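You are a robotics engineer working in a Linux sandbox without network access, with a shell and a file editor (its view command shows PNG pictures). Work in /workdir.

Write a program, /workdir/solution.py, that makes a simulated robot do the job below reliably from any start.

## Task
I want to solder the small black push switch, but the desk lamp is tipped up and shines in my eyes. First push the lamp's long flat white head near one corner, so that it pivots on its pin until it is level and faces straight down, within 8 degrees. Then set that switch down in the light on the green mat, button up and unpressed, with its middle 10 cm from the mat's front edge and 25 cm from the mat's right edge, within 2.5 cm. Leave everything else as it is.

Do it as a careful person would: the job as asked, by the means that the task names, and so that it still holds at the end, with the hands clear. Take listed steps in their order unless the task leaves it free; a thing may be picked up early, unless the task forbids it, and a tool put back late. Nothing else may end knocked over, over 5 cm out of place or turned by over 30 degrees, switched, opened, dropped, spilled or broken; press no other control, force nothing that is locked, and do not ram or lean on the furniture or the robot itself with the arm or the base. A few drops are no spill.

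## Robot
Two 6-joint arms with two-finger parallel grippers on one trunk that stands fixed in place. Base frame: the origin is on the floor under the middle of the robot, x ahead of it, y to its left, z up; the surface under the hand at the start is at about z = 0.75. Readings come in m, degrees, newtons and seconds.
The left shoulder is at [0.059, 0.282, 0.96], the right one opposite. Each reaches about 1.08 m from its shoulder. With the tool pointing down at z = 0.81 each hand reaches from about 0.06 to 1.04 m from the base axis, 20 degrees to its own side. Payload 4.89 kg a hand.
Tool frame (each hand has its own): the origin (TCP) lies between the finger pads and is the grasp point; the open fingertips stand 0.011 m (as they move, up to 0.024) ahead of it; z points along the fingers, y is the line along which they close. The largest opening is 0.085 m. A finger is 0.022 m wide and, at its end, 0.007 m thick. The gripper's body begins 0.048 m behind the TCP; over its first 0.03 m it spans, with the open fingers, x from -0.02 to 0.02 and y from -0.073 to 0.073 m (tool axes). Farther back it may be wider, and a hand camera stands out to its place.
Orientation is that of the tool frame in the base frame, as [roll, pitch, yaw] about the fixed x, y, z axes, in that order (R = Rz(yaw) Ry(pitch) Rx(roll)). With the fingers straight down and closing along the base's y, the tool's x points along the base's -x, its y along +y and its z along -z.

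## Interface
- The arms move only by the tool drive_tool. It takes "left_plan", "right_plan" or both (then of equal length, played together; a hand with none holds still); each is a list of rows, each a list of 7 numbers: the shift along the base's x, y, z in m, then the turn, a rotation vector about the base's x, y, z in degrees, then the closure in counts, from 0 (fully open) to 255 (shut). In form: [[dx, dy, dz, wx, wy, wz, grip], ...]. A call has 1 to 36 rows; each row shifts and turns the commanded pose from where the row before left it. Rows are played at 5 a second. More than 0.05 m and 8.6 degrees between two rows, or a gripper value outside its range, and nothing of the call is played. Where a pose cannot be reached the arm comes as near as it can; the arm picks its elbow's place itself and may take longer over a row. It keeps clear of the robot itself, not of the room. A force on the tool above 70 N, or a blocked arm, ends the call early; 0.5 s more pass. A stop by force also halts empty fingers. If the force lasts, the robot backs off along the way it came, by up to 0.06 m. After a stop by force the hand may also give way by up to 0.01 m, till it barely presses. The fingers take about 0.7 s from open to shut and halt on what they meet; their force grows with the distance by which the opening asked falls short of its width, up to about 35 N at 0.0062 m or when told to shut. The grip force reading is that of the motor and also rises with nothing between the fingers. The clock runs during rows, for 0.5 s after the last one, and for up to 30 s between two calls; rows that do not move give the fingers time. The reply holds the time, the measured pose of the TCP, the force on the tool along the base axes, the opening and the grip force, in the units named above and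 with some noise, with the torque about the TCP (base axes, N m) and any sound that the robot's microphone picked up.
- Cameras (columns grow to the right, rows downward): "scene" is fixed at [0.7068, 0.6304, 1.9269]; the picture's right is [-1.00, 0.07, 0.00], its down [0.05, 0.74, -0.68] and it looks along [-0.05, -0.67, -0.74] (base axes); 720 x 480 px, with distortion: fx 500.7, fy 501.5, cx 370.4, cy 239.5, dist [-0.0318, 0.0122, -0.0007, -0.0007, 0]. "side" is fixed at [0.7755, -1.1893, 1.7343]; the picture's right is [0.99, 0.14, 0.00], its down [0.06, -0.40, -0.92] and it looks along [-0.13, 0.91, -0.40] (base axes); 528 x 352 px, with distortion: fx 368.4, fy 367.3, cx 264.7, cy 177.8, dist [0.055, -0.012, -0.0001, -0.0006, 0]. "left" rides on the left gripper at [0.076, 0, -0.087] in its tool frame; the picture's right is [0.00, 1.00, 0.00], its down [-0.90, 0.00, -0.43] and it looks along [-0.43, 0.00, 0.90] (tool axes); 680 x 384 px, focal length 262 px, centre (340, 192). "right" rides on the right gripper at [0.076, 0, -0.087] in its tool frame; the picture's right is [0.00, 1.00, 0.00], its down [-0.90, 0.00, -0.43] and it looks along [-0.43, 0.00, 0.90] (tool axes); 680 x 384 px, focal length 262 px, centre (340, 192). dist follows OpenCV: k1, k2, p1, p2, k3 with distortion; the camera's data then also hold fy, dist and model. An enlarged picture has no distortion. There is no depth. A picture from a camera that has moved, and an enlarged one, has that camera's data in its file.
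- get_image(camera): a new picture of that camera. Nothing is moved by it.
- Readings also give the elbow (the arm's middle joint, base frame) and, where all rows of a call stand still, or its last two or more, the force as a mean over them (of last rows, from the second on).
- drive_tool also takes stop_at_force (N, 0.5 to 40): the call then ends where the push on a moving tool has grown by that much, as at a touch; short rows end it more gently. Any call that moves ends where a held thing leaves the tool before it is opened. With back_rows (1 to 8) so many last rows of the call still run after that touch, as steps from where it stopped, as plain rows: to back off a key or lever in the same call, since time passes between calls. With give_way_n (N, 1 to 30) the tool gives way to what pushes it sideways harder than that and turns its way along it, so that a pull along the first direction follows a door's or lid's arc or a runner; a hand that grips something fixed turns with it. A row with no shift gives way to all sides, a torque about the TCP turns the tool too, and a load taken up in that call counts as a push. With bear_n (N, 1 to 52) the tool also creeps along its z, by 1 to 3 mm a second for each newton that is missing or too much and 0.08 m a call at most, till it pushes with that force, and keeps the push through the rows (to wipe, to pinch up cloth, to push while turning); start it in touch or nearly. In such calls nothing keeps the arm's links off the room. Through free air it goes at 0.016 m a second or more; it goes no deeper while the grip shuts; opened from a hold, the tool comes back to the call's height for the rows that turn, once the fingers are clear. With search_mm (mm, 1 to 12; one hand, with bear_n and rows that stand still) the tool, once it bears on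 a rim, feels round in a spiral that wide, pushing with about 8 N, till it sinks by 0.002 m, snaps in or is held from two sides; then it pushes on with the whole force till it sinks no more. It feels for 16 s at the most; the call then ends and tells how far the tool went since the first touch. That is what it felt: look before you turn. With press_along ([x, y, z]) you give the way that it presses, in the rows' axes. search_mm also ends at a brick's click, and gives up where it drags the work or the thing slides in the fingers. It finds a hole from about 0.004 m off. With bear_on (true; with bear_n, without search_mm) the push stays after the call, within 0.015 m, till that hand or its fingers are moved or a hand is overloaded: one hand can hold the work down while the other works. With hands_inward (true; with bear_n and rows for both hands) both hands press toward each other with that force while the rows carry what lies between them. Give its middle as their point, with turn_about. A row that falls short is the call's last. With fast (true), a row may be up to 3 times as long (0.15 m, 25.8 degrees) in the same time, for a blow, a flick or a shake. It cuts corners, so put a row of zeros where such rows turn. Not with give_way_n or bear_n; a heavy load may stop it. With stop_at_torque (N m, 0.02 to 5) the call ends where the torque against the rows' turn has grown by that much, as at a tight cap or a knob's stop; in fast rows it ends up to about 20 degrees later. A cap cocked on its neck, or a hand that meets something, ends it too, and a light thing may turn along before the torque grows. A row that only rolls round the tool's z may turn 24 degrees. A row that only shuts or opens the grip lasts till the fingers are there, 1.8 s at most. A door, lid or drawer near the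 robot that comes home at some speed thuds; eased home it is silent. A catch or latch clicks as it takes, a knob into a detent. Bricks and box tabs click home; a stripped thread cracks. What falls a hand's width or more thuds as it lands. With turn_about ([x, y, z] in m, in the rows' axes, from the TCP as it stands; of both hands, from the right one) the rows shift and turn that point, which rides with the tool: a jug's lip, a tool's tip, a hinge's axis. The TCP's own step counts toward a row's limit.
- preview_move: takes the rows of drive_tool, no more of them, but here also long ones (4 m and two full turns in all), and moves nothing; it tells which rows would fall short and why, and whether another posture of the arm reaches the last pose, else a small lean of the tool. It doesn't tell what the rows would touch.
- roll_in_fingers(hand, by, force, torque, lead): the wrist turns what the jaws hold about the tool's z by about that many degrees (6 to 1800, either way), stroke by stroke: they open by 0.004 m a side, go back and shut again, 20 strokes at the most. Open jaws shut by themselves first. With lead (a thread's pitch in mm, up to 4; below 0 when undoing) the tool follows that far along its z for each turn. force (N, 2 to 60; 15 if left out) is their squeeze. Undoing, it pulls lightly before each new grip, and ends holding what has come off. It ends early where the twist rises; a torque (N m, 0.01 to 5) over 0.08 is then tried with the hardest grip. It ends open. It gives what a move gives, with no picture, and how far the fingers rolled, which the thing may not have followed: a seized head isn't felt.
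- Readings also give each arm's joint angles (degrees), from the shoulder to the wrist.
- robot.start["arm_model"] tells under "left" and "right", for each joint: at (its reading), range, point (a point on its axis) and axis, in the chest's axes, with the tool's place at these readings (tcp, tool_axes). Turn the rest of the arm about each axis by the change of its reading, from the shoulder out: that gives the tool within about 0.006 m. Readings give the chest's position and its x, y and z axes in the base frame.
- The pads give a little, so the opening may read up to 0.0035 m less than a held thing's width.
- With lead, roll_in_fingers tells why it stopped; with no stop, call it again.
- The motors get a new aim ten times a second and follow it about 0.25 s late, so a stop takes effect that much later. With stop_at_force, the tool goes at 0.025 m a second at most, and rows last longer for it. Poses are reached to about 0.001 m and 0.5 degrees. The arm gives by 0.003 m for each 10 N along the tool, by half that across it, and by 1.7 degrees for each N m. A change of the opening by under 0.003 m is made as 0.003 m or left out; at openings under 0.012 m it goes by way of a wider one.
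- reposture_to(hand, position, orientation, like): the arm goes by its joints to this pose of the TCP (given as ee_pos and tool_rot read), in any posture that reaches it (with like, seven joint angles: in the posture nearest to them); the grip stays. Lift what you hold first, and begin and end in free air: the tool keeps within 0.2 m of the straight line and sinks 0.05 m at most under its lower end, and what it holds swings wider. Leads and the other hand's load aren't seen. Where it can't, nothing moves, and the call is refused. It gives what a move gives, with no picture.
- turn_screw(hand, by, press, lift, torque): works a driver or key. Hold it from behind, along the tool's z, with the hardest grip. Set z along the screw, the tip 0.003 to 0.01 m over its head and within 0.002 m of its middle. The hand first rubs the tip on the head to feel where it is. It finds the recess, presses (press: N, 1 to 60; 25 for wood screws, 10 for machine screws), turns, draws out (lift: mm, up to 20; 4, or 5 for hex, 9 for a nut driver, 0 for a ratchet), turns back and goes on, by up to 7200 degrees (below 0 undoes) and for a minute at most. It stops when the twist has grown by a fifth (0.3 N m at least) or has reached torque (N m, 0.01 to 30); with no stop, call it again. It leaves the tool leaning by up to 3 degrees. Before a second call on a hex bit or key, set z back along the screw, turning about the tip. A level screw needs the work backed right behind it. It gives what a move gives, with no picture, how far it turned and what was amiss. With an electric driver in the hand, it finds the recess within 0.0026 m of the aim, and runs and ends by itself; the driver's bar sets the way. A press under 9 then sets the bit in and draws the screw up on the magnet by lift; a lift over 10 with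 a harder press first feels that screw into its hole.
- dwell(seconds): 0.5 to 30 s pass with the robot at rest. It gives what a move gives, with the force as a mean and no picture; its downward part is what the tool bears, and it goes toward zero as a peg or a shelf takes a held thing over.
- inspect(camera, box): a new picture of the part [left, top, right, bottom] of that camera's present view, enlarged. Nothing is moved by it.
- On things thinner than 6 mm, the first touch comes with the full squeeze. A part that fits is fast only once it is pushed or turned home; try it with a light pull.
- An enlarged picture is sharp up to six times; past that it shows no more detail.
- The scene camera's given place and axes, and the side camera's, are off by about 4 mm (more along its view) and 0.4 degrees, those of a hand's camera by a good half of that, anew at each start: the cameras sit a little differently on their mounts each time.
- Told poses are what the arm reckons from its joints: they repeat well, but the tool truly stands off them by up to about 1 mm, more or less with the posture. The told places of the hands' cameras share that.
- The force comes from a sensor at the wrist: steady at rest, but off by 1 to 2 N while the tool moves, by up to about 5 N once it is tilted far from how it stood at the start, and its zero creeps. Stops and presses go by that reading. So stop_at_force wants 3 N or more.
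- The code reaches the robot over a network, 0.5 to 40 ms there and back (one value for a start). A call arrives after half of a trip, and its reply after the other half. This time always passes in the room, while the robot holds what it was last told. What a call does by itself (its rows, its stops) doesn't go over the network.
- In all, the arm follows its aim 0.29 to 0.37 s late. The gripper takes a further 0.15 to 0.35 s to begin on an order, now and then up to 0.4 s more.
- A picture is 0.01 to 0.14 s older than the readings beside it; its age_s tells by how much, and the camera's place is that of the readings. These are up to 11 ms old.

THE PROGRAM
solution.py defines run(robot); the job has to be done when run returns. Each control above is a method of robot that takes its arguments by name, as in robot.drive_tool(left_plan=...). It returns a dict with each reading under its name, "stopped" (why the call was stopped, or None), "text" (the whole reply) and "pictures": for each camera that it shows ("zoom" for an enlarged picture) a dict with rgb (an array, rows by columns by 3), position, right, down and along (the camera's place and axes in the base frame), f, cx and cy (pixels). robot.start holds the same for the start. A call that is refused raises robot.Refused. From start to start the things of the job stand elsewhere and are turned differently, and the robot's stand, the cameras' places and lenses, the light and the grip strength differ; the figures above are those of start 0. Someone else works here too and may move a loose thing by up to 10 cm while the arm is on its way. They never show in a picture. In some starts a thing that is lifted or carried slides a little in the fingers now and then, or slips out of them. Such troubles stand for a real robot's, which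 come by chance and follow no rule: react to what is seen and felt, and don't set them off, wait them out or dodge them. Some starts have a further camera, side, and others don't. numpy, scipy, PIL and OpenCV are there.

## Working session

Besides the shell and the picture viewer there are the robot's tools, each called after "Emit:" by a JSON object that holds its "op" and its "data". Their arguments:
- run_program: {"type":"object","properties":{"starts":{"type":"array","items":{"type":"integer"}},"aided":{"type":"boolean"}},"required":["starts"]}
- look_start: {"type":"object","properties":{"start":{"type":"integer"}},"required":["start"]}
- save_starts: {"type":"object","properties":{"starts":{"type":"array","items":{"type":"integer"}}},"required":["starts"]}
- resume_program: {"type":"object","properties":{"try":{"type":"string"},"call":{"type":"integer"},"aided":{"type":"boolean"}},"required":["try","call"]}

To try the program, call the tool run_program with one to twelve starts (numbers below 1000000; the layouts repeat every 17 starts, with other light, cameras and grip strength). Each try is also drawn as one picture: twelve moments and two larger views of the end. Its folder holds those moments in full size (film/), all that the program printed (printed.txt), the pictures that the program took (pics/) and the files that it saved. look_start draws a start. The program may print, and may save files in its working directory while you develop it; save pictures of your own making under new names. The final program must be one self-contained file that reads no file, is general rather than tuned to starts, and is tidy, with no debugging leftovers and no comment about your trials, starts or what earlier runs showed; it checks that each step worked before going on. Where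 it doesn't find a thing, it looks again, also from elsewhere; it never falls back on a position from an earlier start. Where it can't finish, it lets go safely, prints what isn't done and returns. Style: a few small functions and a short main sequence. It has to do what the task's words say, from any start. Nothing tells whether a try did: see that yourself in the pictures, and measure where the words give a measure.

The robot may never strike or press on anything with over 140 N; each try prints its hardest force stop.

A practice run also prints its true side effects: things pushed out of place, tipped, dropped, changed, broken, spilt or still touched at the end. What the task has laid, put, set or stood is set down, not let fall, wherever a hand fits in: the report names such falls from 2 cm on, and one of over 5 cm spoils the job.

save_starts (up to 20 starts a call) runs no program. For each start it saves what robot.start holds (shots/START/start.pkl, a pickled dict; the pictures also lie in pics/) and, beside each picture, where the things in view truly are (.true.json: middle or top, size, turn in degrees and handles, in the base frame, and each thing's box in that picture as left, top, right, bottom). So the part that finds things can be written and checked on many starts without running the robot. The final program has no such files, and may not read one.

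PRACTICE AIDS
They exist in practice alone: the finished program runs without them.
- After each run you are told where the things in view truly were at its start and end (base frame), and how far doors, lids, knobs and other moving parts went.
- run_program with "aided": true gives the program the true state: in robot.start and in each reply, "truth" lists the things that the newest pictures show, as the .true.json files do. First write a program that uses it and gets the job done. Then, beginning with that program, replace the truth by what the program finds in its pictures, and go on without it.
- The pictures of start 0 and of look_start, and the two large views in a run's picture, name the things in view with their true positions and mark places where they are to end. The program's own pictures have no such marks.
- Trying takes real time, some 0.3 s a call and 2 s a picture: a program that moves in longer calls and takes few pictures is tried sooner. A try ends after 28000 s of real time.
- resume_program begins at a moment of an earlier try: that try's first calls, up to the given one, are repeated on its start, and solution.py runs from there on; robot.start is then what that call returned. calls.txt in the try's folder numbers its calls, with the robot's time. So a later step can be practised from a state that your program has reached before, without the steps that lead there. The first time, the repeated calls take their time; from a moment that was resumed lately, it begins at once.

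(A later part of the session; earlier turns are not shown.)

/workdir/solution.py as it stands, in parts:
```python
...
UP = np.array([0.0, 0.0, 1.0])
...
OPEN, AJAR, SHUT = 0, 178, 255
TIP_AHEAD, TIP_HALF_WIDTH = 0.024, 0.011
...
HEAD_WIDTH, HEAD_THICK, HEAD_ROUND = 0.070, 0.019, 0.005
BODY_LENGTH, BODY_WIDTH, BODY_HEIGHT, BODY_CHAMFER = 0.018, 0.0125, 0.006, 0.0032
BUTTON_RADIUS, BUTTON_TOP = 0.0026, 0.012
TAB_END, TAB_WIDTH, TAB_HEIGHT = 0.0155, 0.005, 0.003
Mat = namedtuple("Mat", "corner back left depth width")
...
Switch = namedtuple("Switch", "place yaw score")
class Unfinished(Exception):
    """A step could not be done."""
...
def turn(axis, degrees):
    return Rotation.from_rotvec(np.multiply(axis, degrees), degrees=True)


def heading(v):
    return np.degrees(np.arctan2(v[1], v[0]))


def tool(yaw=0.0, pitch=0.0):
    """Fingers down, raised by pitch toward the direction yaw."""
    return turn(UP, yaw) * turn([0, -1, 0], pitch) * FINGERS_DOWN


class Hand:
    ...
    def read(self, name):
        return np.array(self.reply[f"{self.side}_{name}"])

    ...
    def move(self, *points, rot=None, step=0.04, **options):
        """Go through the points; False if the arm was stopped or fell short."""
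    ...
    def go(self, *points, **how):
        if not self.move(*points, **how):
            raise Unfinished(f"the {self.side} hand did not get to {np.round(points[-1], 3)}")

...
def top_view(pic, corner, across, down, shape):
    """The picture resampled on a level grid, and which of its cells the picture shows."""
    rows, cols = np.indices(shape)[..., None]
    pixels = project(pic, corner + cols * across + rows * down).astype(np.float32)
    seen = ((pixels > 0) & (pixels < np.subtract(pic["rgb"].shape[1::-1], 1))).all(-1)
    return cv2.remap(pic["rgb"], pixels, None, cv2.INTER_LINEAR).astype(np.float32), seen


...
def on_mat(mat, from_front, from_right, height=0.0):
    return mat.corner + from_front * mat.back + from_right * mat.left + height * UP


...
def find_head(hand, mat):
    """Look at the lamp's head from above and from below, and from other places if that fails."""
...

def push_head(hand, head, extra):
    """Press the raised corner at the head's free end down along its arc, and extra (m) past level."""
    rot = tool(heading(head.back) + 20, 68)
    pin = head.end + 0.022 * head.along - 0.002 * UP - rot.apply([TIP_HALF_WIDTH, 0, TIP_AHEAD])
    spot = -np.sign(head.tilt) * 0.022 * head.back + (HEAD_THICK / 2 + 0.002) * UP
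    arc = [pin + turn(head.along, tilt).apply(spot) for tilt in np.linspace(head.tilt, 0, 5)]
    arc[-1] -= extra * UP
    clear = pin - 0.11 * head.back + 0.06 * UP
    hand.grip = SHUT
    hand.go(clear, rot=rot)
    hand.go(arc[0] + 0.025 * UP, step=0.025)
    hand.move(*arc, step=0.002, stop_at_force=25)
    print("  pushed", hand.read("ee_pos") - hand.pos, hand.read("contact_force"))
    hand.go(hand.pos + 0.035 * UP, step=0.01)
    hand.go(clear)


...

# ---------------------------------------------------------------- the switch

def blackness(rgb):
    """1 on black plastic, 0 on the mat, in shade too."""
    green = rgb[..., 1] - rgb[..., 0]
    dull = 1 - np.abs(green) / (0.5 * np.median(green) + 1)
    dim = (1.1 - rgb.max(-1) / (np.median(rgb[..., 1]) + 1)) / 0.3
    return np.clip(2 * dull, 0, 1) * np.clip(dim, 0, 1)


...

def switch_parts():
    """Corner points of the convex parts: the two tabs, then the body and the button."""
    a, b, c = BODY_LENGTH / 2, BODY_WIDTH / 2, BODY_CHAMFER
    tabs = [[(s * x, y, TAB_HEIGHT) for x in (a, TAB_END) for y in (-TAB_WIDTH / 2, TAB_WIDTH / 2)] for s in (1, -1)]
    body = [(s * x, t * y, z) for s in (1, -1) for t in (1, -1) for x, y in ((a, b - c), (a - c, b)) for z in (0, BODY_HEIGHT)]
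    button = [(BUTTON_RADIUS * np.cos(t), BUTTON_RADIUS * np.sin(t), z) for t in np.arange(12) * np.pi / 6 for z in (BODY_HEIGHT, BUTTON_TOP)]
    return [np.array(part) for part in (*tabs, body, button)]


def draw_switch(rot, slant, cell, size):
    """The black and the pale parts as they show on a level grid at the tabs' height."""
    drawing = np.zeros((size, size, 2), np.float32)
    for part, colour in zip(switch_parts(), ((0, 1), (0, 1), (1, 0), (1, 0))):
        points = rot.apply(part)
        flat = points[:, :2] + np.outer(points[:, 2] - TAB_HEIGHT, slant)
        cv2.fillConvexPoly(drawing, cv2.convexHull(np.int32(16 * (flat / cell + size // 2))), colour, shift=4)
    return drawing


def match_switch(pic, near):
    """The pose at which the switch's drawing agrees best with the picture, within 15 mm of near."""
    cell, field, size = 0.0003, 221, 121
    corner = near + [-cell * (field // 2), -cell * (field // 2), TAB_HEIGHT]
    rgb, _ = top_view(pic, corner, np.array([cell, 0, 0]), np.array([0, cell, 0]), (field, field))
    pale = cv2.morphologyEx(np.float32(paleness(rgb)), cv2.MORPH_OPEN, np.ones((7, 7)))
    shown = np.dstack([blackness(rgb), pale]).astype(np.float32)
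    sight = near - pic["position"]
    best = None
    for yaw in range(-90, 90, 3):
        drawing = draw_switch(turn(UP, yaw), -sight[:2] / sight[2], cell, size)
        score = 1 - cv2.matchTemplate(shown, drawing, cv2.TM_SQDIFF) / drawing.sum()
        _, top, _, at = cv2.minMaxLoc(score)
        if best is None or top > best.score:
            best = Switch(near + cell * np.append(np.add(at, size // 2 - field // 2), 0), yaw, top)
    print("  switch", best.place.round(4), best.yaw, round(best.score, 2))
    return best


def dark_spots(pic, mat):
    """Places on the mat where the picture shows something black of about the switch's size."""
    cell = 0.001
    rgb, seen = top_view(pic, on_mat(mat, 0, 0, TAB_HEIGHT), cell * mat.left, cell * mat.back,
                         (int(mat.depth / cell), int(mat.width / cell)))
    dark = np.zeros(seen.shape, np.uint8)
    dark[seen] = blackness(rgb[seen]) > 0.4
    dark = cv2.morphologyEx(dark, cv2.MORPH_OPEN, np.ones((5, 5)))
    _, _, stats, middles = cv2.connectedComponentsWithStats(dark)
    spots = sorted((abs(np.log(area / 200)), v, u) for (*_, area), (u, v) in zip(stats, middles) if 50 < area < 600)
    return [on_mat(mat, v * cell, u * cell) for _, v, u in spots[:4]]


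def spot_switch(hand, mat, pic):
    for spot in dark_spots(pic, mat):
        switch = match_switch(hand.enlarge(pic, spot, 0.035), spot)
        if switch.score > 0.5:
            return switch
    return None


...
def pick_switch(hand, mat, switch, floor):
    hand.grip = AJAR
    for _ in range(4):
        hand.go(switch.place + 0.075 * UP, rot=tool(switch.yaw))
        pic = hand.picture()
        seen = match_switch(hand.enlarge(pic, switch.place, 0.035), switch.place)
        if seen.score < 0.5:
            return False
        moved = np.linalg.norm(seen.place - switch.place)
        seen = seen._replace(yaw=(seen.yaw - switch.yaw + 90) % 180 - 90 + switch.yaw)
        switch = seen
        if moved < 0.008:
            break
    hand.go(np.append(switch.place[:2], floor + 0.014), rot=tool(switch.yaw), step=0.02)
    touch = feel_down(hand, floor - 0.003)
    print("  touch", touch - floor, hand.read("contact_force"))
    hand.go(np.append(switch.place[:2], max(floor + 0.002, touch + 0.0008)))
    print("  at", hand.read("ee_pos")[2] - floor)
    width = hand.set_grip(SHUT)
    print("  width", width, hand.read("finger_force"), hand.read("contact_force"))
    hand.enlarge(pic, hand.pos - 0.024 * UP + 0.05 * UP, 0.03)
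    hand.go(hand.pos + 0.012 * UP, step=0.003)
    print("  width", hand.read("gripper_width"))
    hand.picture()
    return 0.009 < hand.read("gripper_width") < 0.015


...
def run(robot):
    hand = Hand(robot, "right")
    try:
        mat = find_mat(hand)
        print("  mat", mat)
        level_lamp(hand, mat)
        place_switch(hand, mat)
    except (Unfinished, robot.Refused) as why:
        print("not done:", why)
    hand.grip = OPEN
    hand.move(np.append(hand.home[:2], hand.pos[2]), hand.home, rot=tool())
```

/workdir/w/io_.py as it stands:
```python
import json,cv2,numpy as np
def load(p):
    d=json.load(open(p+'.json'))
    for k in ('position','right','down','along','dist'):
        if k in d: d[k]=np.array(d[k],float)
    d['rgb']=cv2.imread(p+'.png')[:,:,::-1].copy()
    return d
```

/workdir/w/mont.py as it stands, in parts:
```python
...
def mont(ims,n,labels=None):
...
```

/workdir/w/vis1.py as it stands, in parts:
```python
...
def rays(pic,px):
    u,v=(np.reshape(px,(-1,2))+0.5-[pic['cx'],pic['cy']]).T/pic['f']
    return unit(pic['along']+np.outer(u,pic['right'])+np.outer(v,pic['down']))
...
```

View /workdir/w/m.png

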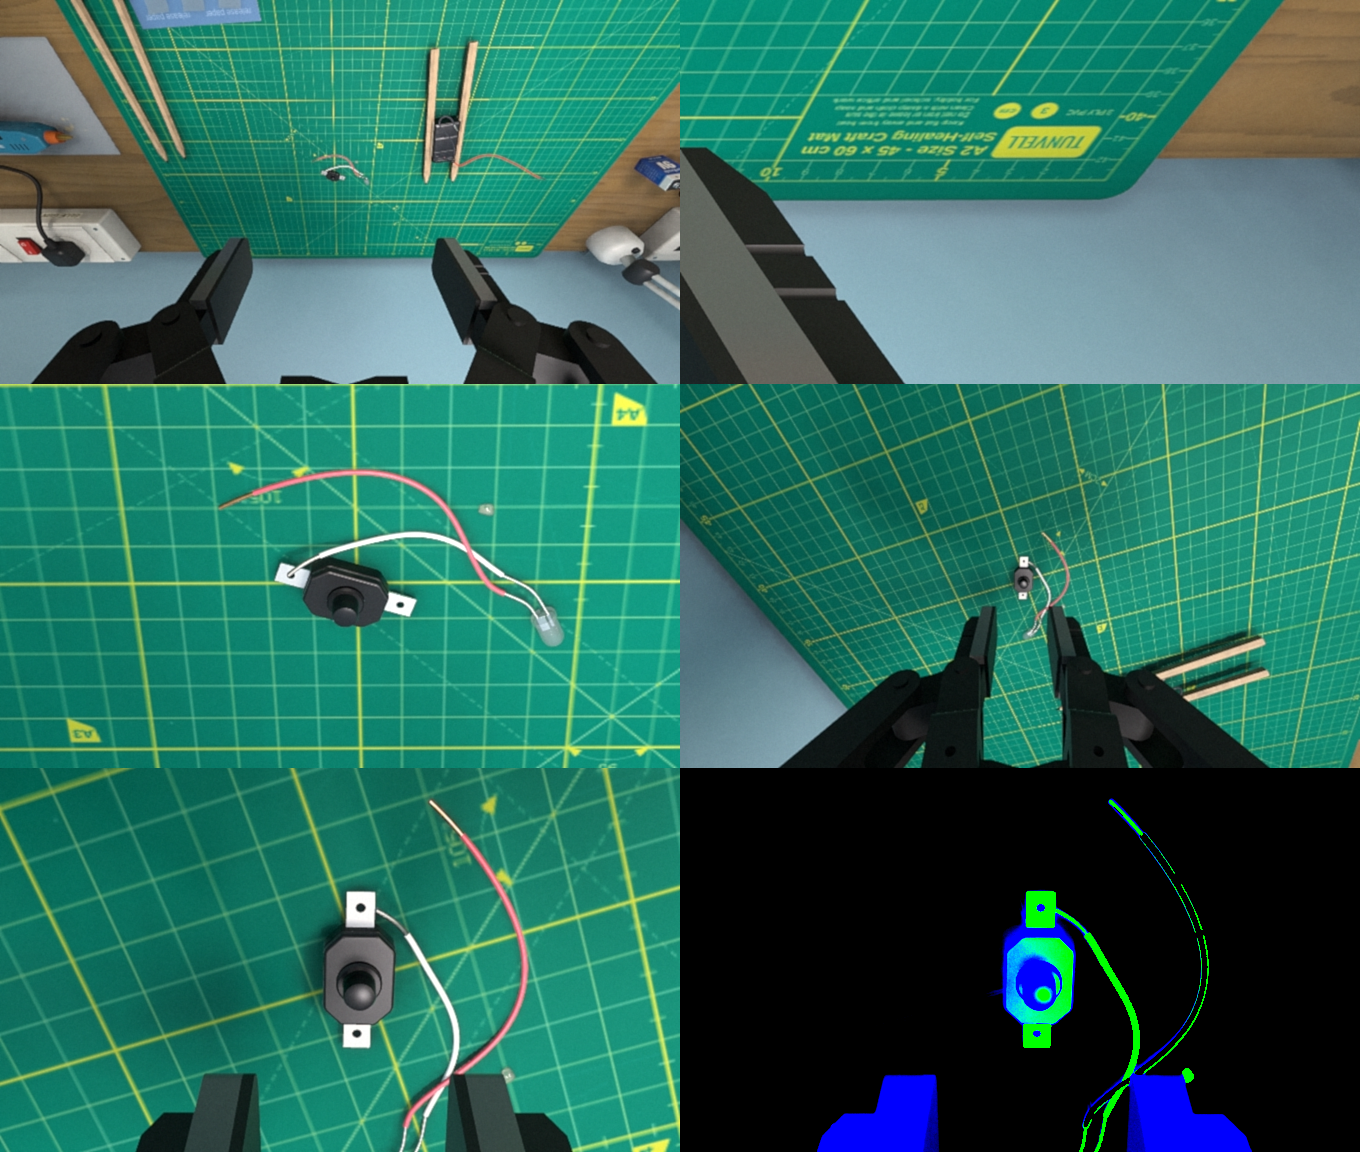

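```bash
cd /workdir && python3 - <<'E'
s=open('solution.py').read()
a=s.index('def blackness');b=s.index('def switch_parts')
s=s[:a]+'''def colourless(rgb):
    """1 on black, grey and white, 0 on the mat, in shade too."""
    r, g, b = np.moveaxis(rgb + 10, -1, 0)
    return np.clip((r / g - 0.6) / 0.2, 0, 1) * (r < 1.5 * g) * (b > 0.6 * g)


def brightness(rgb):
    """0 up to the mat's own brightness, 1 on what is much lighter."""
    return np.clip((rgb.mean(-1) / (np.median(rgb[..., 1]) + 1) - 0.8) / 0.4, 0, 1)


'''+s[b:]
a=s.index('def draw_switch');b=s.index('def spot_switch')
s=s[:a]+'''def draw_switch(rot, slant, cell, size):
    """Weights for the tabs, the black parts and a rim round them, on a level grid at the tabs' height."""
    drawing = np.zeros((size, size), np.uint8)
    for part, label in zip(switch_parts(), (1, 1, 2, 2)):
        points = rot.apply(part)
        flat = points[:, :2] + np.outer(points[:, 2] - TAB_HEIGHT, slant)
        cv2.fillConvexPoly(drawing, cv2.convexHull(np.int32(16 * (flat / cell + size // 2))), label, shift=4)
    rim = (cv2.dilate(drawing, cv2.getStructuringElement(cv2.MORPH_ELLIPSE, (17, 17))) > 0) & (drawing == 0)
    return [np.float32(part / part.sum()) for part in (drawing == 1, drawing == 2, rim)]


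def match_switch(pic, near):
    """The pose at which the switch's drawing agrees best with the picture, within 15 mm of near."""
    cell, field, size = 0.0003, 231, 131
    corner = near + [-cell * (field // 2), -cell * (field // 2), TAB_HEIGHT]
    rgb, _ = top_view(pic, corner, np.array([cell, 0, 0]), np.array([0, cell, 0]), (field, field))
    plain = cv2.morphologyEx(np.float32(colourless(rgb)), cv2.MORPH_OPEN, np.ones((6, 6)), anchor=(-1, -1))
    shown = np.dstack([plain, plain * brightness(rgb)]).astype(np.float32)
    sight = near - pic["position"]
    best = None
    for yaw in range(-90, 90, 3):
        tabs, black, rim = draw_switch(turn(UP, yaw), -sight[:2] / sight[2], cell, size)
        weights = np.dstack([0.5 * black + 0.3 * tabs - 0.8 * rim, 0.2 * (tabs - black)])
        _, score, _, at = cv2.minMaxLoc(cv2.matchTemplate(shown, weights, cv2.TM_CCORR))
        if best is None or score > best.score:
            best = Switch(near + cell * np.append(np.add(at, size // 2 - field // 2), 0), yaw, score)
    print("  switch", best.place.round(4), best.yaw, round(best.score, 2))
    return best


def dark_spots(pic, mat):
    """Places on the mat where the picture shows something black of about the switch's size."""
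    cell = 0.001
    rgb, seen = top_view(pic, on_mat(mat, 0, 0, TAB_HEIGHT), cell * mat.left, cell * mat.back,
                         (int(mat.depth / cell), int(mat.width / cell)))
    dark = np.ones(seen.shape, np.float32)
    dark[seen] = colourless(rgb[seen]) * (1 - 0.7 * brightness(rgb[seen]))
    spot = cv2.blur(dark, (11, 11)) - cv2.blur(dark, (35, 35), borderType=cv2.BORDER_REPLICATE)
    peaks = np.argwhere((spot == ndimage.maximum_filter(spot, 25)) & (spot > 0.25) & seen)
    print("  spots", sorted(spot[tuple(peaks.T)].round(2))[::-1][:5])
    return [on_mat(mat, *(cell * peak)) for peak in sorted(peaks, key=lambda peak: -spot[tuple(peak)])[:4]]


'''+s[b:]
s=s.replace('np.ones((6, 6)), anchor=(-1, -1))','np.ones((7, 7)))')
s=s.replace('score > 0.5','score > 0.6').replace('score < 0.5','score < 0.6')
a=s.index('def push_head');b=s.index('# ---------------------------------------------------------------- the switch')
s=s[:a]+'''def push_head(hand, head, sink):
    """Press the raised corner at the head's free end down along its arc, to sink (m) below level."""
    rot = tool(heading(head.back) + 20, 68)
    pin = head.end + 0.022 * head.along - 0.002 * UP - rot.apply([TIP_HALF_WIDTH, 0, TIP_AHEAD])
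    spot = -np.sign(head.tilt) * LEVER * head.back + (HEAD_THICK / 2 + 0.002) * UP
    arc = [pin + turn(head.along, tilt).apply(spot) for tilt in np.linspace(head.tilt, 0, 5)]
    above = arc[0] + 0.025 * UP
    clear = pin - 0.11 * head.back + 0.06 * UP
    hand.grip = SHUT
    hand.go(clear, rot=rot)
    hand.go(above, step=0.025)
    hand.move(*(point - sink * UP for point in arc), step=0.002, stop_at_force=25)
    print("  pushed", sink, hand.read("ee_pos") - hand.pos, hand.read("contact_force"))
    hand.go(hand.pos + 0.035 * UP, step=0.01)
    hand.go(clear)


def level_lamp(hand, mat):
    """Push short of level first; the tilt that is left tells how much deeper the next push has to go."""
    head, sink = find_head(hand, mat), -0.003
    for _ in range(6):
        if abs(head.tilt) < 3:
            break
        side = np.sign(head.tilt)
        push_head(hand, head, sink)
        head = find_head(hand, mat)
        sink = min(sink + 0.9 * LEVER * np.radians(side * head.tilt), 0.012)
    if abs(head.tilt) > 6:
        raise Unfinished(f"the lamp's head is still tilted by {head.tilt:.0f} degrees")
    print(f"lamp head level within {abs(head.tilt):.1f} degrees")


'''+s[b:]
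s=s.replace('BODY_LENGTH, BODY_WIDTH, BODY_HEIGHT, BODY_CHAMFER =','LEVER = 0.024\nBODY_LENGTH, BODY_WIDTH, BODY_HEIGHT, BODY_CHAMFER =')
s=s.replace('        print("  mat", mat)\n','')
open('solution.py','w').write(s)
E
cat > w/t5.py <<'E'
import sys,pickle,json;sys.path.insert(0,'w');sys.path.insert(0,'.')
from io_ import *;import solution as S
np.set_printoptions(precision=4,suppress=True,linewidth=200,legacy='1.25')
for f,c,yaw in (('003_start0/pics/007_zoom',(.78,-.064),-97),('003_start0/pics/009_zoom',(.78,-.064),-97),('004_start0/pics/044_zoom',(.78,-.064),-97),('004_start0/pics/048_zoom',(.78,-.064),-97),('005_start1/pics/032_zoom',(.782,-.119),146),('005_start3/pics/032_zoom',(.901,-.113),-109),('005_start7/pics/032_zoom',(.88,-.011),163),('006_start4/pics/031_zoom',(.801,-.063),-109),('006_start4/pics/040_zoom',(.801,-.063),-109)):
    print(c,(yaw+90)%180-90,end='');S.match_switch(load('runs/'+f),np.array([*c,.753]))
for r,x,y in (('005_start1',.541,-.35),('005_start3',.641,-.35),('005_start7',.641,-.25),('006_start4',.541,-.3)):
    m=S.Mat(np.array([x,y,.753]),np.eye(3)[0],np.eye(3)[1],.45,.6)
    p=load(f'runs/{r}/pics/029_right')
    for q in S.dark_spots(p,m): S.match_switch(p,q)
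E
time python3 w/t5.py
```

```text
(0.78, -0.064) 83  switch [ 0.783  -0.0634  0.753 ] 81 0.74
(0.78, -0.064) 83  switch [ 0.7806 -0.0622  0.753 ] 84 0.76
(0.78, -0.064) 83  switch [ 0.7824 -0.0625  0.753 ] 78 0.64
(0.78, -0.064) 83  switch [ 0.7803 -0.0634  0.753 ] 84 0.63
(0.782, -0.119) -34  switch [ 0.7811 -0.116   0.753 ] -33 0.79
(0.901, -0.113) 71  switch [ 0.8968 -0.1115  0.753 ] 72 0.74
(0.88, -0.011) -17  switch [ 0.8764 -0.0101  0.753 ] -15 0.84
(0.801, -0.063) 71  switch [ 0.8025 -0.063   0.753 ] 72 0.82
(0.801, -0.063) 71  switch [ 0.8004 -0.0621  0.753 ] 72 0.83
  spots [0.7, 0.66, 0.59, 0.51, 0.5]
  switch [ 0.6223 -0.3267  0.753 ] 12 0.46
  switch [ 0.7838 -0.1153  0.753 ] -33 0.54
  switch [ 0.644  -0.3263  0.753 ] 12 0.41
  switch [0.8279 0.0298 0.753 ] 75 0.34
  spots [0.71, 0.69, 0.62, 0.59, 0.56]
  switch [ 0.8956 -0.1119  0.753 ] 66 0.58
  switch [ 0.7219 -0.3266  0.753 ] -6 0.46
  switch [ 0.7544 -0.3247  0.753 ] 15 0.41
  switch [ 0.7533 -0.2923  0.753 ] 9 0.42
  spots [0.66, 0.54, 0.51, 0.5, 0.42]
  switch [ 0.877 -0.01   0.753] -18 0.49
  switch [ 0.7192 -0.229   0.753 ] -9 0.45
  switch [ 0.9183 -0.1446  0.753 ] 63 0.33
  switch [0.9177 0.1348 0.753 ] 69 0.34
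  spots [0.72, 0.5, 0.49, 0.49, 0.48]
  switch [ 0.802  -0.0631  0.753 ] 72 0.64
  switch [ 0.7624 -0.2755  0.753 ] 9 0.49
  switch [ 0.9488 -0.2153  0.753 ] -12 0.26
  switch [0.943 0.131 0.753] 63 0.3
real	0m6.784s
user	0m6.528s
sys	0m0.175s
```

```bash
cd /workdir && python3 - <<'E'
s=open('solution.py').read()
s=s.replace("plain = cv2.morphologyEx(np.float32(colourless(rgb)), cv2.MORPH_OPEN, np.ones((7, 7)))","plain = cv2.medianBlur(np.float32(colourless(rgb)), 5)")
s=s.replace("[0.5 * black + 0.3 * tabs - 0.8 * rim, 0.2 * (tabs - black)]","[0.6 * black + 0.2 * tabs - 0.7 * rim, 0.2 * tabs - 0.5 * black]")
s=s.replace("(1 - 0.7 * brightness(rgb[seen]))","(1 - brightness(rgb[seen]))")
s=s.replace("(r < 1.5 * g) * (b > 0.6 * g)","(r < 1.3 * g) * (b > 0.65 * np.maximum(r, g))")
open('solution.py','w').write(s)
E
python3 w/t5.py
```

```text
(0.78, -0.064) 83  switch [ 0.7827 -0.0634  0.753 ] 84 0.78
(0.78, -0.064) 83  switch [ 0.7806 -0.0619  0.753 ] 84 0.78
(0.78, -0.064) 83  switch [ 0.7824 -0.0625  0.753 ] 78 0.63
(0.78, -0.064) 83  switch [ 0.7806 -0.0634  0.753 ] 84 0.62
(0.782, -0.119) -34  switch [ 0.7811 -0.1163  0.753 ] -33 0.81
(0.901, -0.113) 71  switch [ 0.8968 -0.1118  0.753 ] 72 0.75
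(0.88, -0.011) -17  switch [ 0.8767 -0.0098  0.753 ] -15 0.83
(0.801, -0.063) 71  switch [ 0.8025 -0.063   0.753 ] 72 0.78
(0.801, -0.063) 71  switch [ 0.8004 -0.0621  0.753 ] 72 0.74
  spots [0.73, 0.51, 0.51, 0.5, 0.49]
  switch [ 0.7835 -0.1153  0.753 ] -33 0.57
  switch [0.8279 0.0286 0.753 ] 84 0.39
  switch [ 0.8302 -0.2539  0.753 ] 63 0.39
  switch [0.7687 0.024  0.753 ] 51 0.36
  spots [0.76, 0.67, 0.67, 0.6, 0.55]
  switch [ 0.8957 -0.1118  0.753 ] 66 0.58
  switch [ 0.9682 -0.3457  0.753 ] 0 0.27
  switch [ 0.7219 -0.3266  0.753 ] -6 0.29
  switch [ 0.7445 -0.3253  0.753 ] 12 0.25
  spots [0.73, 0.54, 0.51, 0.51, 0.49]
  switch [ 0.877 -0.01   0.753] -18 0.51
  switch [ 0.967  -0.2464  0.753 ] 0 0.19
  switch [0.9172 0.1338 0.753 ] 75 0.37
  switch [ 0.9186 -0.1446  0.753 ] 63 0.38
  spots [0.76, 0.65, 0.58, 0.58, 0.49]
  switch [ 0.802  -0.0631  0.753 ] 72 0.62
  switch [0.9206 0.296  0.753 ] 3 0.24
  switch [0.8741 0.2962 0.753 ] 0 0.24
  switch [0.8747 0.2963 0.753 ] 0 0.24
```

Emit:
{"op": "run_program", "data": {"starts": [4,6,9]}}

```text
start 4: the program ran to its end; ended at 92 s after 57 calls; force stops 0; side effects: white wire was pushed out of place; picture: runs/007_start4/film.png
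truly, at the start (base frame, m): lamp head middle [0.811, 0.105, 1.337], turned to -38.0 degrees (shut -40.0, open 40.0); push switch middle [0.801, -0.063, 0.756], turned -109.0 degrees; craft mat top [0.691, 0.0, 0.753], turned -90.0 degrees
truly, at the end (base frame, m): lamp head middle [0.81, 0.105, 1.337], turned to 1.9 degrees (shut -40.0, open 40.0); push switch middle [0.644, -0.052, 0.756], turned -108.0 degrees; craft mat top [0.691, 0.0, 0.753], turned -90.0 degrees
truly, parts that move: lamp head turns from -40 (shut) to 40 (open) degrees: -38 at the start, -38 to 1.9 on the way, 1.9 at the end; glue gun trigger slides from 0 (shut) to 10 (open) mm: -0 at the start, -0 to -0 on the way, -0 at the end; push switch button slides from 0 (shut) to 2 (open) mm: -0 at the start, -0 to -0 on the way, -0 at the end
  head [ 0.8105  1.3384 37.5116] [-0.14 -0.03  0.54  0.48] [-0.001  1.     0.   ] [-0.046  -0.0466]
  pushed -0.003 [ 0.0001181  -0.00064107  0.00286608] [-1.5 -0.2  7. ]
  head [ 0.8123  1.3406 17.8704] [0.45 0.67 1.01 0.87] [-0.014  1.     0.   ] [-0.0569 -0.0579]
  pushed 0.0037369663303176513 [-3.32350568e-05  4.73863196e-05  2.80782960e-03] [0.4 0.  7. ]
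  head [0.8088 1.3383 3.8917] [-0.04 -0.06 -0.07 -0.06] [ 0.005  1.    -0.   ] [-0.0416 -0.0434]
  pushed 0.005204095713559431 [-6.92987550e-04 -3.80681245e-05  3.32452632e-03] [-2.4 -0.1  7.3]
  head [ 0.8092  1.3387 -2.4509] [0.18 0.24 0.27 0.22] [-0.003  1.     0.   ] [-0.0473 -0.0491]
lamp head level within 2.5 degrees
  spots [np.float32(0.75), np.float32(0.63), np.float32(0.51), np.float32(0.5), np.float32(0.49)]
  switch [ 0.8029 -0.0633  0.753 ] 72 0.79
  mat touch 0.7769 [-0.2 -0.1 -0.1]
  switch [ 0.8005 -0.0621  0.753 ] 72 0.75
  touch 0.0006999999999999229 [-0.1 -0.2  1.5]
  at 0.0017999999999999128
  width 0.0128 21.0 [ 0.  -0.1  0.8]
  width 0.0128
  width 0.0128 None
  down 0.0020000000000000018
  spots [np.float32(0.74), np.float32(0.55), np.float32(0.49), np.float32(0.49), np.float32(0.48)]
  switch [ 0.6463 -0.0517  0.753 ] 72 0.83
switch set down 3 mm from its spot

start 6: the program ran to its end; ended at 62 s after 39 calls; force stops 0; side effects: none; picture: runs/007_start6/film.png
truly, at the start (base frame, m): lamp head middle [0.811, 0.155, 1.337], turned to -38.0 degrees (shut -40.0, open 40.0); push switch middle [0.775, -0.002, 0.757], turned -98.0 degrees; craft mat top [0.691, 0.05, 0.753], turned -90.0 degrees
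truly, at the end (base frame, m): lamp head middle [0.81, 0.155, 1.337], turned to -1.1 degrees (shut -40.0, open 40.0); push switch middle [0.638, 0.007, 0.756], turned -99.0 degrees; craft mat top [0.691, 0.05, 0.753], turned -90.0 degrees
truly, parts that move: lamp head turns from -40 (shut) to 40 (open) degrees: -38 at the start, -38 to -1.1 on the way, -1.1 at the end; glue gun trigger slides from 0 (shut) to 10 (open) mm: -0 at the start, -0 to -0 on the way, -0 at the end; push switch button slides from 0 (shut) to 2 (open) mm: -0 at the start, -0 to -0 on the way, -0 at the end
  head [ 0.8103  1.3319 37.6109] [-0.17 -0.04  0.61  0.55] [ 0.  1. -0.] [0.0043 0.005 ]
  pushed -0.003 [ 0.0009323  -0.00093181  0.0027779 ] [-0.8 -1.5  4.8]
  head [ 0.8096  1.3322 -0.317 ] [0.18 0.23 0.27 0.22] [-0.003  1.     0.   ] [0.001  0.0016]
lamp head level within 0.3 degrees
  spots [np.float32(0.74), np.float32(0.51), np.float32(0.5), np.float32(0.5), np.float32(0.5)]
  switch [ 0.7698 -0.003   0.753 ] 81 0.71
  mat touch 0.7767 [ 0.  -0.4 -1. ]
  switch [ 0.7743 -0.0069  0.753 ] 81 0.85
  touch 0.001100000000000101 [-0.5 -0.7  1.4]
  at 0.0012000000000000899
  width 0.0129 38.1 [ 0.4 -0.9  0.7]
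  width 0.0129
  width 0.0129 None
  down 0.0008000000000000229
  spots [np.float32(0.73), np.float32(0.51), np.float32(0.5), np.float32(0.48), np.float32(0.48)]
  switch [0.6336 0.006  0.753 ] 81 0.83
switch set down 6 mm from its spot

start 9: the program ran to its end; ended at 75 s after 48 calls; force stops 0; side effects: white wire was pushed out of place; picture: runs/007_start9/film.png
truly, at the start (base frame, m): lamp head middle [0.861, 0.055, 1.337], turned to -38.0 degrees (shut -40.0, open 40.0); push switch middle [0.832, -0.122, 0.756], turned 147.0 degrees; craft mat top [0.741, -0.05, 0.753], turned -90.0 degrees
truly, at the end (base frame, m): lamp head middle [0.86, 0.055, 1.337], turned to 1.8 degrees (shut -40.0, open 40.0); push switch middle [0.692, -0.1, 0.756], turned 141.0 degrees; craft mat top [0.741, -0.05, 0.753], turned -90.0 degrees
truly, parts that move: lamp head turns from -40 (shut) to 40 (open) degrees: -38 at the start, -38 to 1.8 on the way, 1.8 at the end; glue gun trigger slides from 0 (shut) to 10 (open) mm: -0 at the start, -0 to -0 on the way, -0 at the end; push switch button slides from 0 (shut) to 2 (open) mm: -0 at the start, -0 to -0 on the way, -0 at the end
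  head [ 0.8624  1.333  37.7059] [-0.09 -0.04  0.26  0.23] [-0.002  1.    -0.   ] [-0.0923 -0.0921]
  pushed -0.003 [-0.00082285  0.00054485  0.00392752] [ 3.8 -0.5  8.5]
  head [0.8603 1.3322 4.4938] [-0.14 -0.19 -0.24 -0.2 ] [ 0.001  1.    -0.   ] [-0.0893 -0.0899]
  pushed -0.0013058724927825815 [3.55029620e-05 2.96053936e-04 3.16155447e-03] [ 4.3 -0.5  7.6]
  head [ 0.8585  1.3326 -2.9335] [-0.22 -0.28 -0.3  -0.24] [-0.002  1.    -0.   ] [-0.0929 -0.093 ]
lamp head level within 2.9 degrees
  spots [np.float32(0.7), np.float32(0.51), np.float32(0.5), np.float32(0.5), np.float32(0.49)]
  switch [ 0.8289 -0.1169  0.753 ] -33 0.78
  mat touch 0.7771 [ 0.3  0.2 -0.2]
  switch [ 0.8325 -0.116   0.753 ] -33 0.83
  touch 0.0008000000000000229 [0.1 0.2 1.3]
  at 0.0018000000000000238
  width 0.0129 42.7 [0.5 0.4 0.9]
  width 0.0129
  width 0.0129 None
  down 0.0020000000000000018
  spots [np.float32(0.68), np.float32(0.5), np.float32(0.49), np.float32(0.46), np.float32(0.45)]
  switch [ 0.688  -0.0954  0.753 ] -39 0.81
switch set down 1 mm from its spot
```

```bash
cd /workdir && cat > w/t6.py <<'E'
import sys,glob;sys.path.insert(0,'w');sys.path.insert(0,'.')
from io_ import *;from mont import *
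ims=[]
for r in ('007_start4','007_start9'):
    fs=sorted(glob.glob(f'runs/{r}/pics/*.png'))[-6:]
    print(fs)
    for k,f in enumerate(fs):
        im=cv2.imread(f)
        if k in(2,3): im=cv2.resize(im[120:312,170:510],None,fx=2,fy=2,interpolation=cv2.INTER_CUBIC)
        ims.append(im)
cv2.imwrite('w/m.png',mont([ims[i] for i in (0,2,3,4,6,8,9,10)],2))
E
python3 w/t6.py >/dev/null
```

```text
(no output)
```

View /workdir/w/m.png

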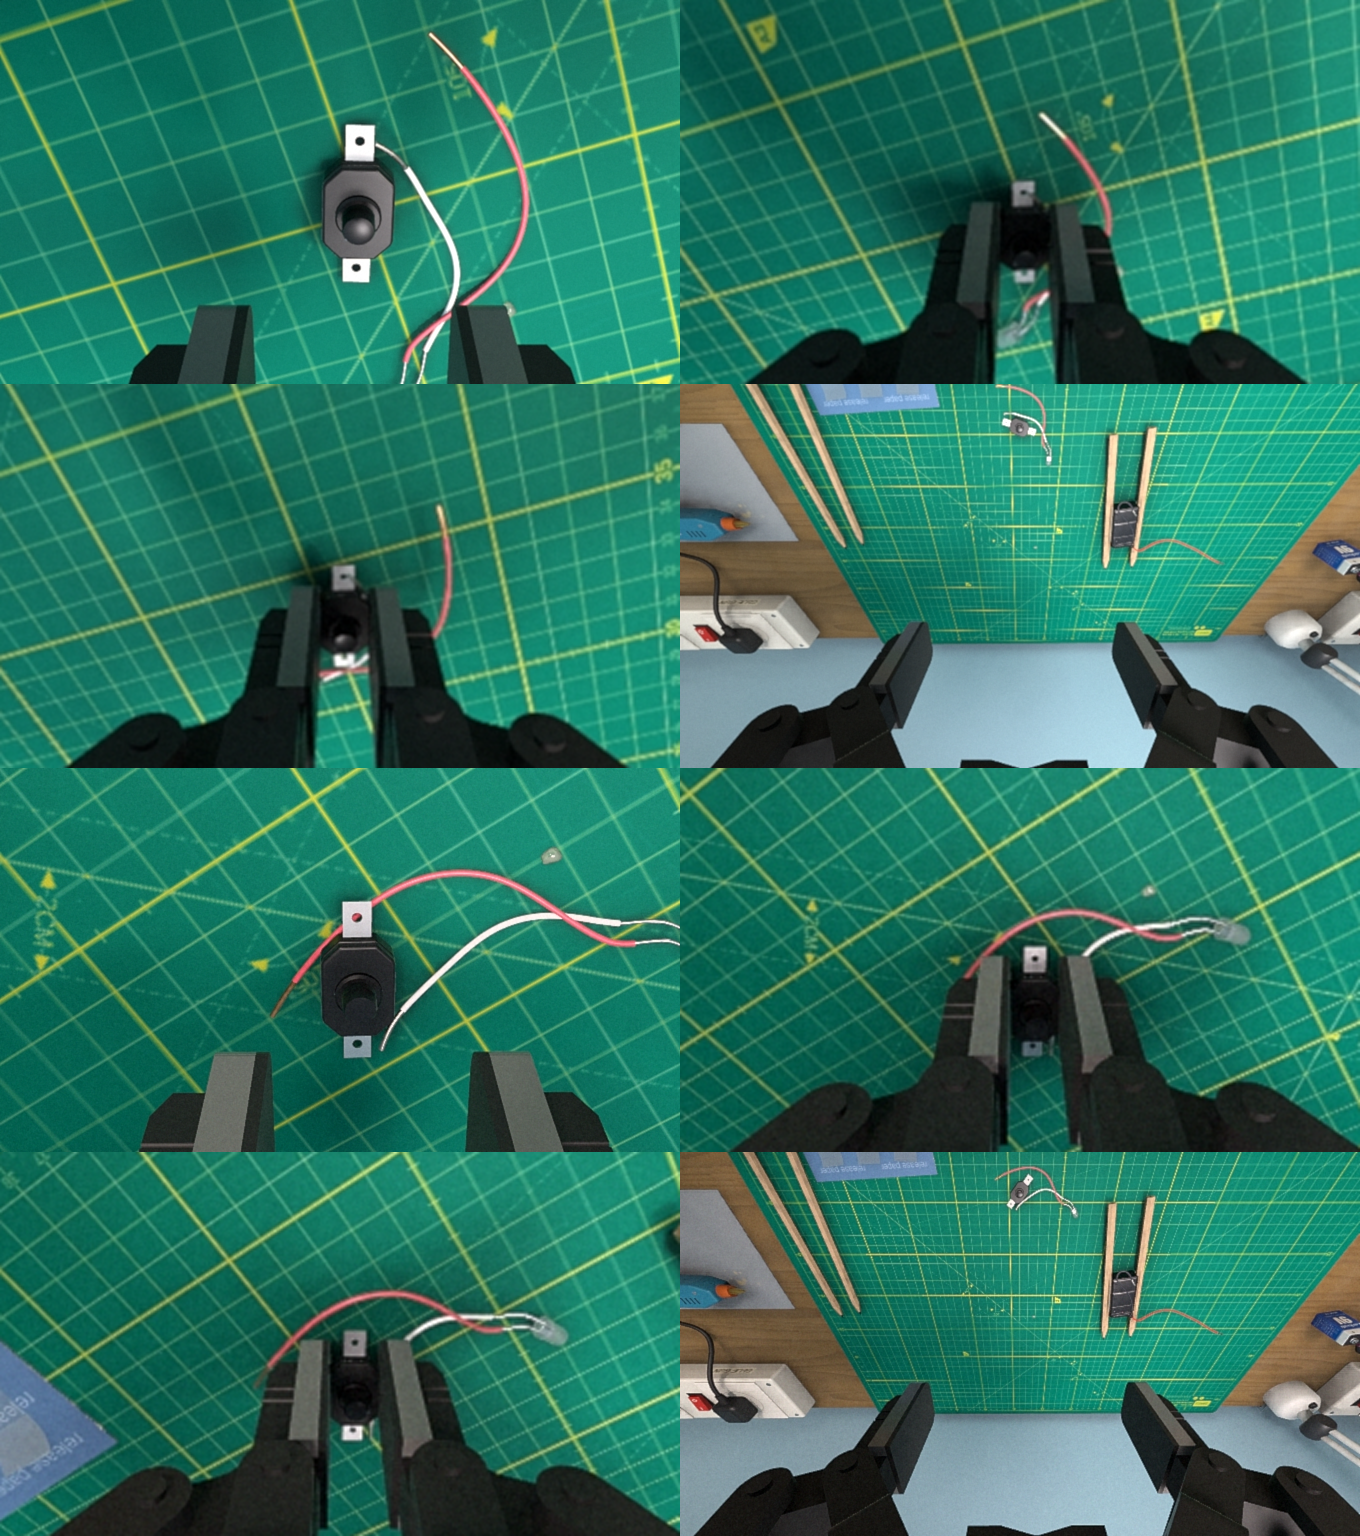

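```bash
cd /workdir && cat > w/t7.py <<'E'
import sys;sys.path.insert(0,'w');sys.path.insert(0,'.')
from io_ import *;from mont import *
ims=[]
for k in ('044','048','051'):
    im=cv2.imread(f'runs/004_start0/pics/{k}_zoom.png')[110:300,210:440]
    im=cv2.resize((255*(im/255.)**0.55).astype(np.uint8),None,fx=3,fy=3,interpolation=cv2.INTER_CUBIC)
    for x in range(220,440,20): cv2.putText(im,str(x),((x-210)*3,12),0,0.35,(0,0,255));cv2.line(im,((x-210)*3,0),((x-210)*3,20),(0,0,255))
    for y in range(120,300,20): cv2.putText(im,str(y),(0,(y-110)*3),0,0.35,(0,0,255));cv2.line(im,(0,(y-110)*3),(20,(y-110)*3),(0,0,255))
    ims.append(im)
cv2.imwrite('w/m.png',mont(ims,3))
E
python3 w/t7.py
```

```text
(no output)
```

View /workdir/w/m.png

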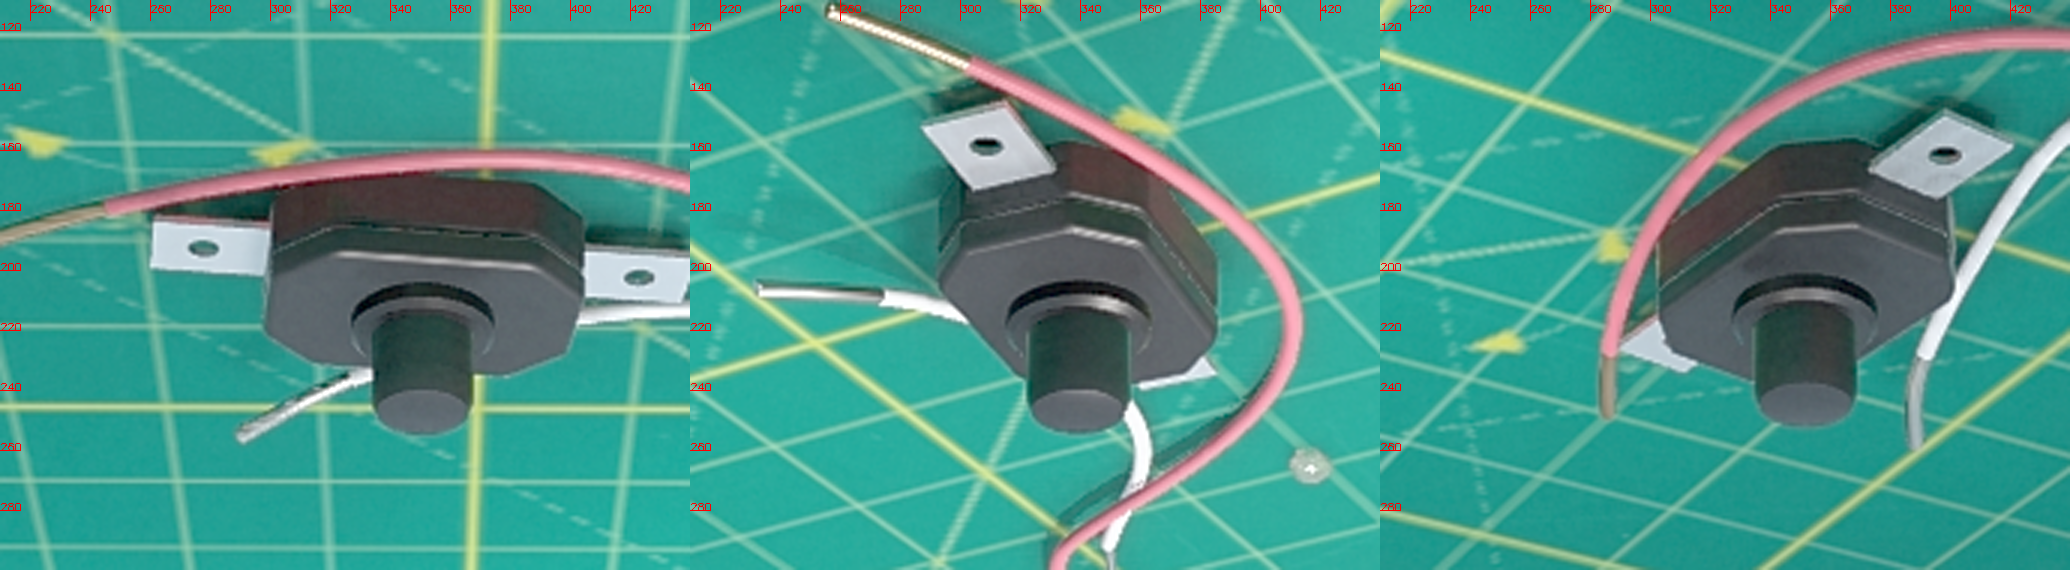

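```bash
cd /workdir && cat > w/t7.py <<'E'
import sys;sys.path.insert(0,'w');sys.path.insert(0,'.')
from io_ import *;import solution as S
P=[load(f'runs/004_start0/pics/{k}_zoom') for k in ('044','048','051')]
def tri(pts):
    A=0;b=0
    for i,(p,q) in enumerate(zip(P,pts)):
        if q is None: continue
        uv=[210+(q[0]-690*i)/3-.5,110+q[1]/3-.5];d=S.rays(p,uv)[0];M=np.eye(3)-np.outer(d,d);A=A+M;b=b+M@p['position']
    return np.linalg.solve(A,b)
for n,pts in dict(button_top=[(423,411),(1078,411),(1806,405)],collar_top=[(423,325),(1078,326),(1805,318)],white_tip=[(240,437),(758,289),(1915,447)],white_ins=[(360,378),(884,297),(1925,355)],hole1=[(203,248),(986,145),None],hole2=[(639,277),None,(1946,154)],red_ins=[(105,207),(968,66),(1612,355)],mat_arrow=[(285,155),(1140,120),(1612,248)]).items(): print(n,((tri(pts)-[.78,-.064,.753])*1000).round(1))
print(P[0]['f'],100/3/P[0]['f']*np.linalg.norm(tri([(423,411),(1078,411),(1806,405)])-P[0]['position']))
E
python3 w/t7.py
```

```text
button_top [ 1.2  1.1 12.8]
collar_top [1.2 1.2 7.1]
white_tip [ 15.9 -10.3   6.5]
white_ins [12.1 -2.9  4.4]
hole1 [ -0.4 -11.8   2.6]
hole2 [ 2.9 14.1  2.9]
red_ins [ -2.3 -17.3   1.3]
mat_arrow [-7.3 -6.9  0.7]
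1047.7 0.005782318583629417
```

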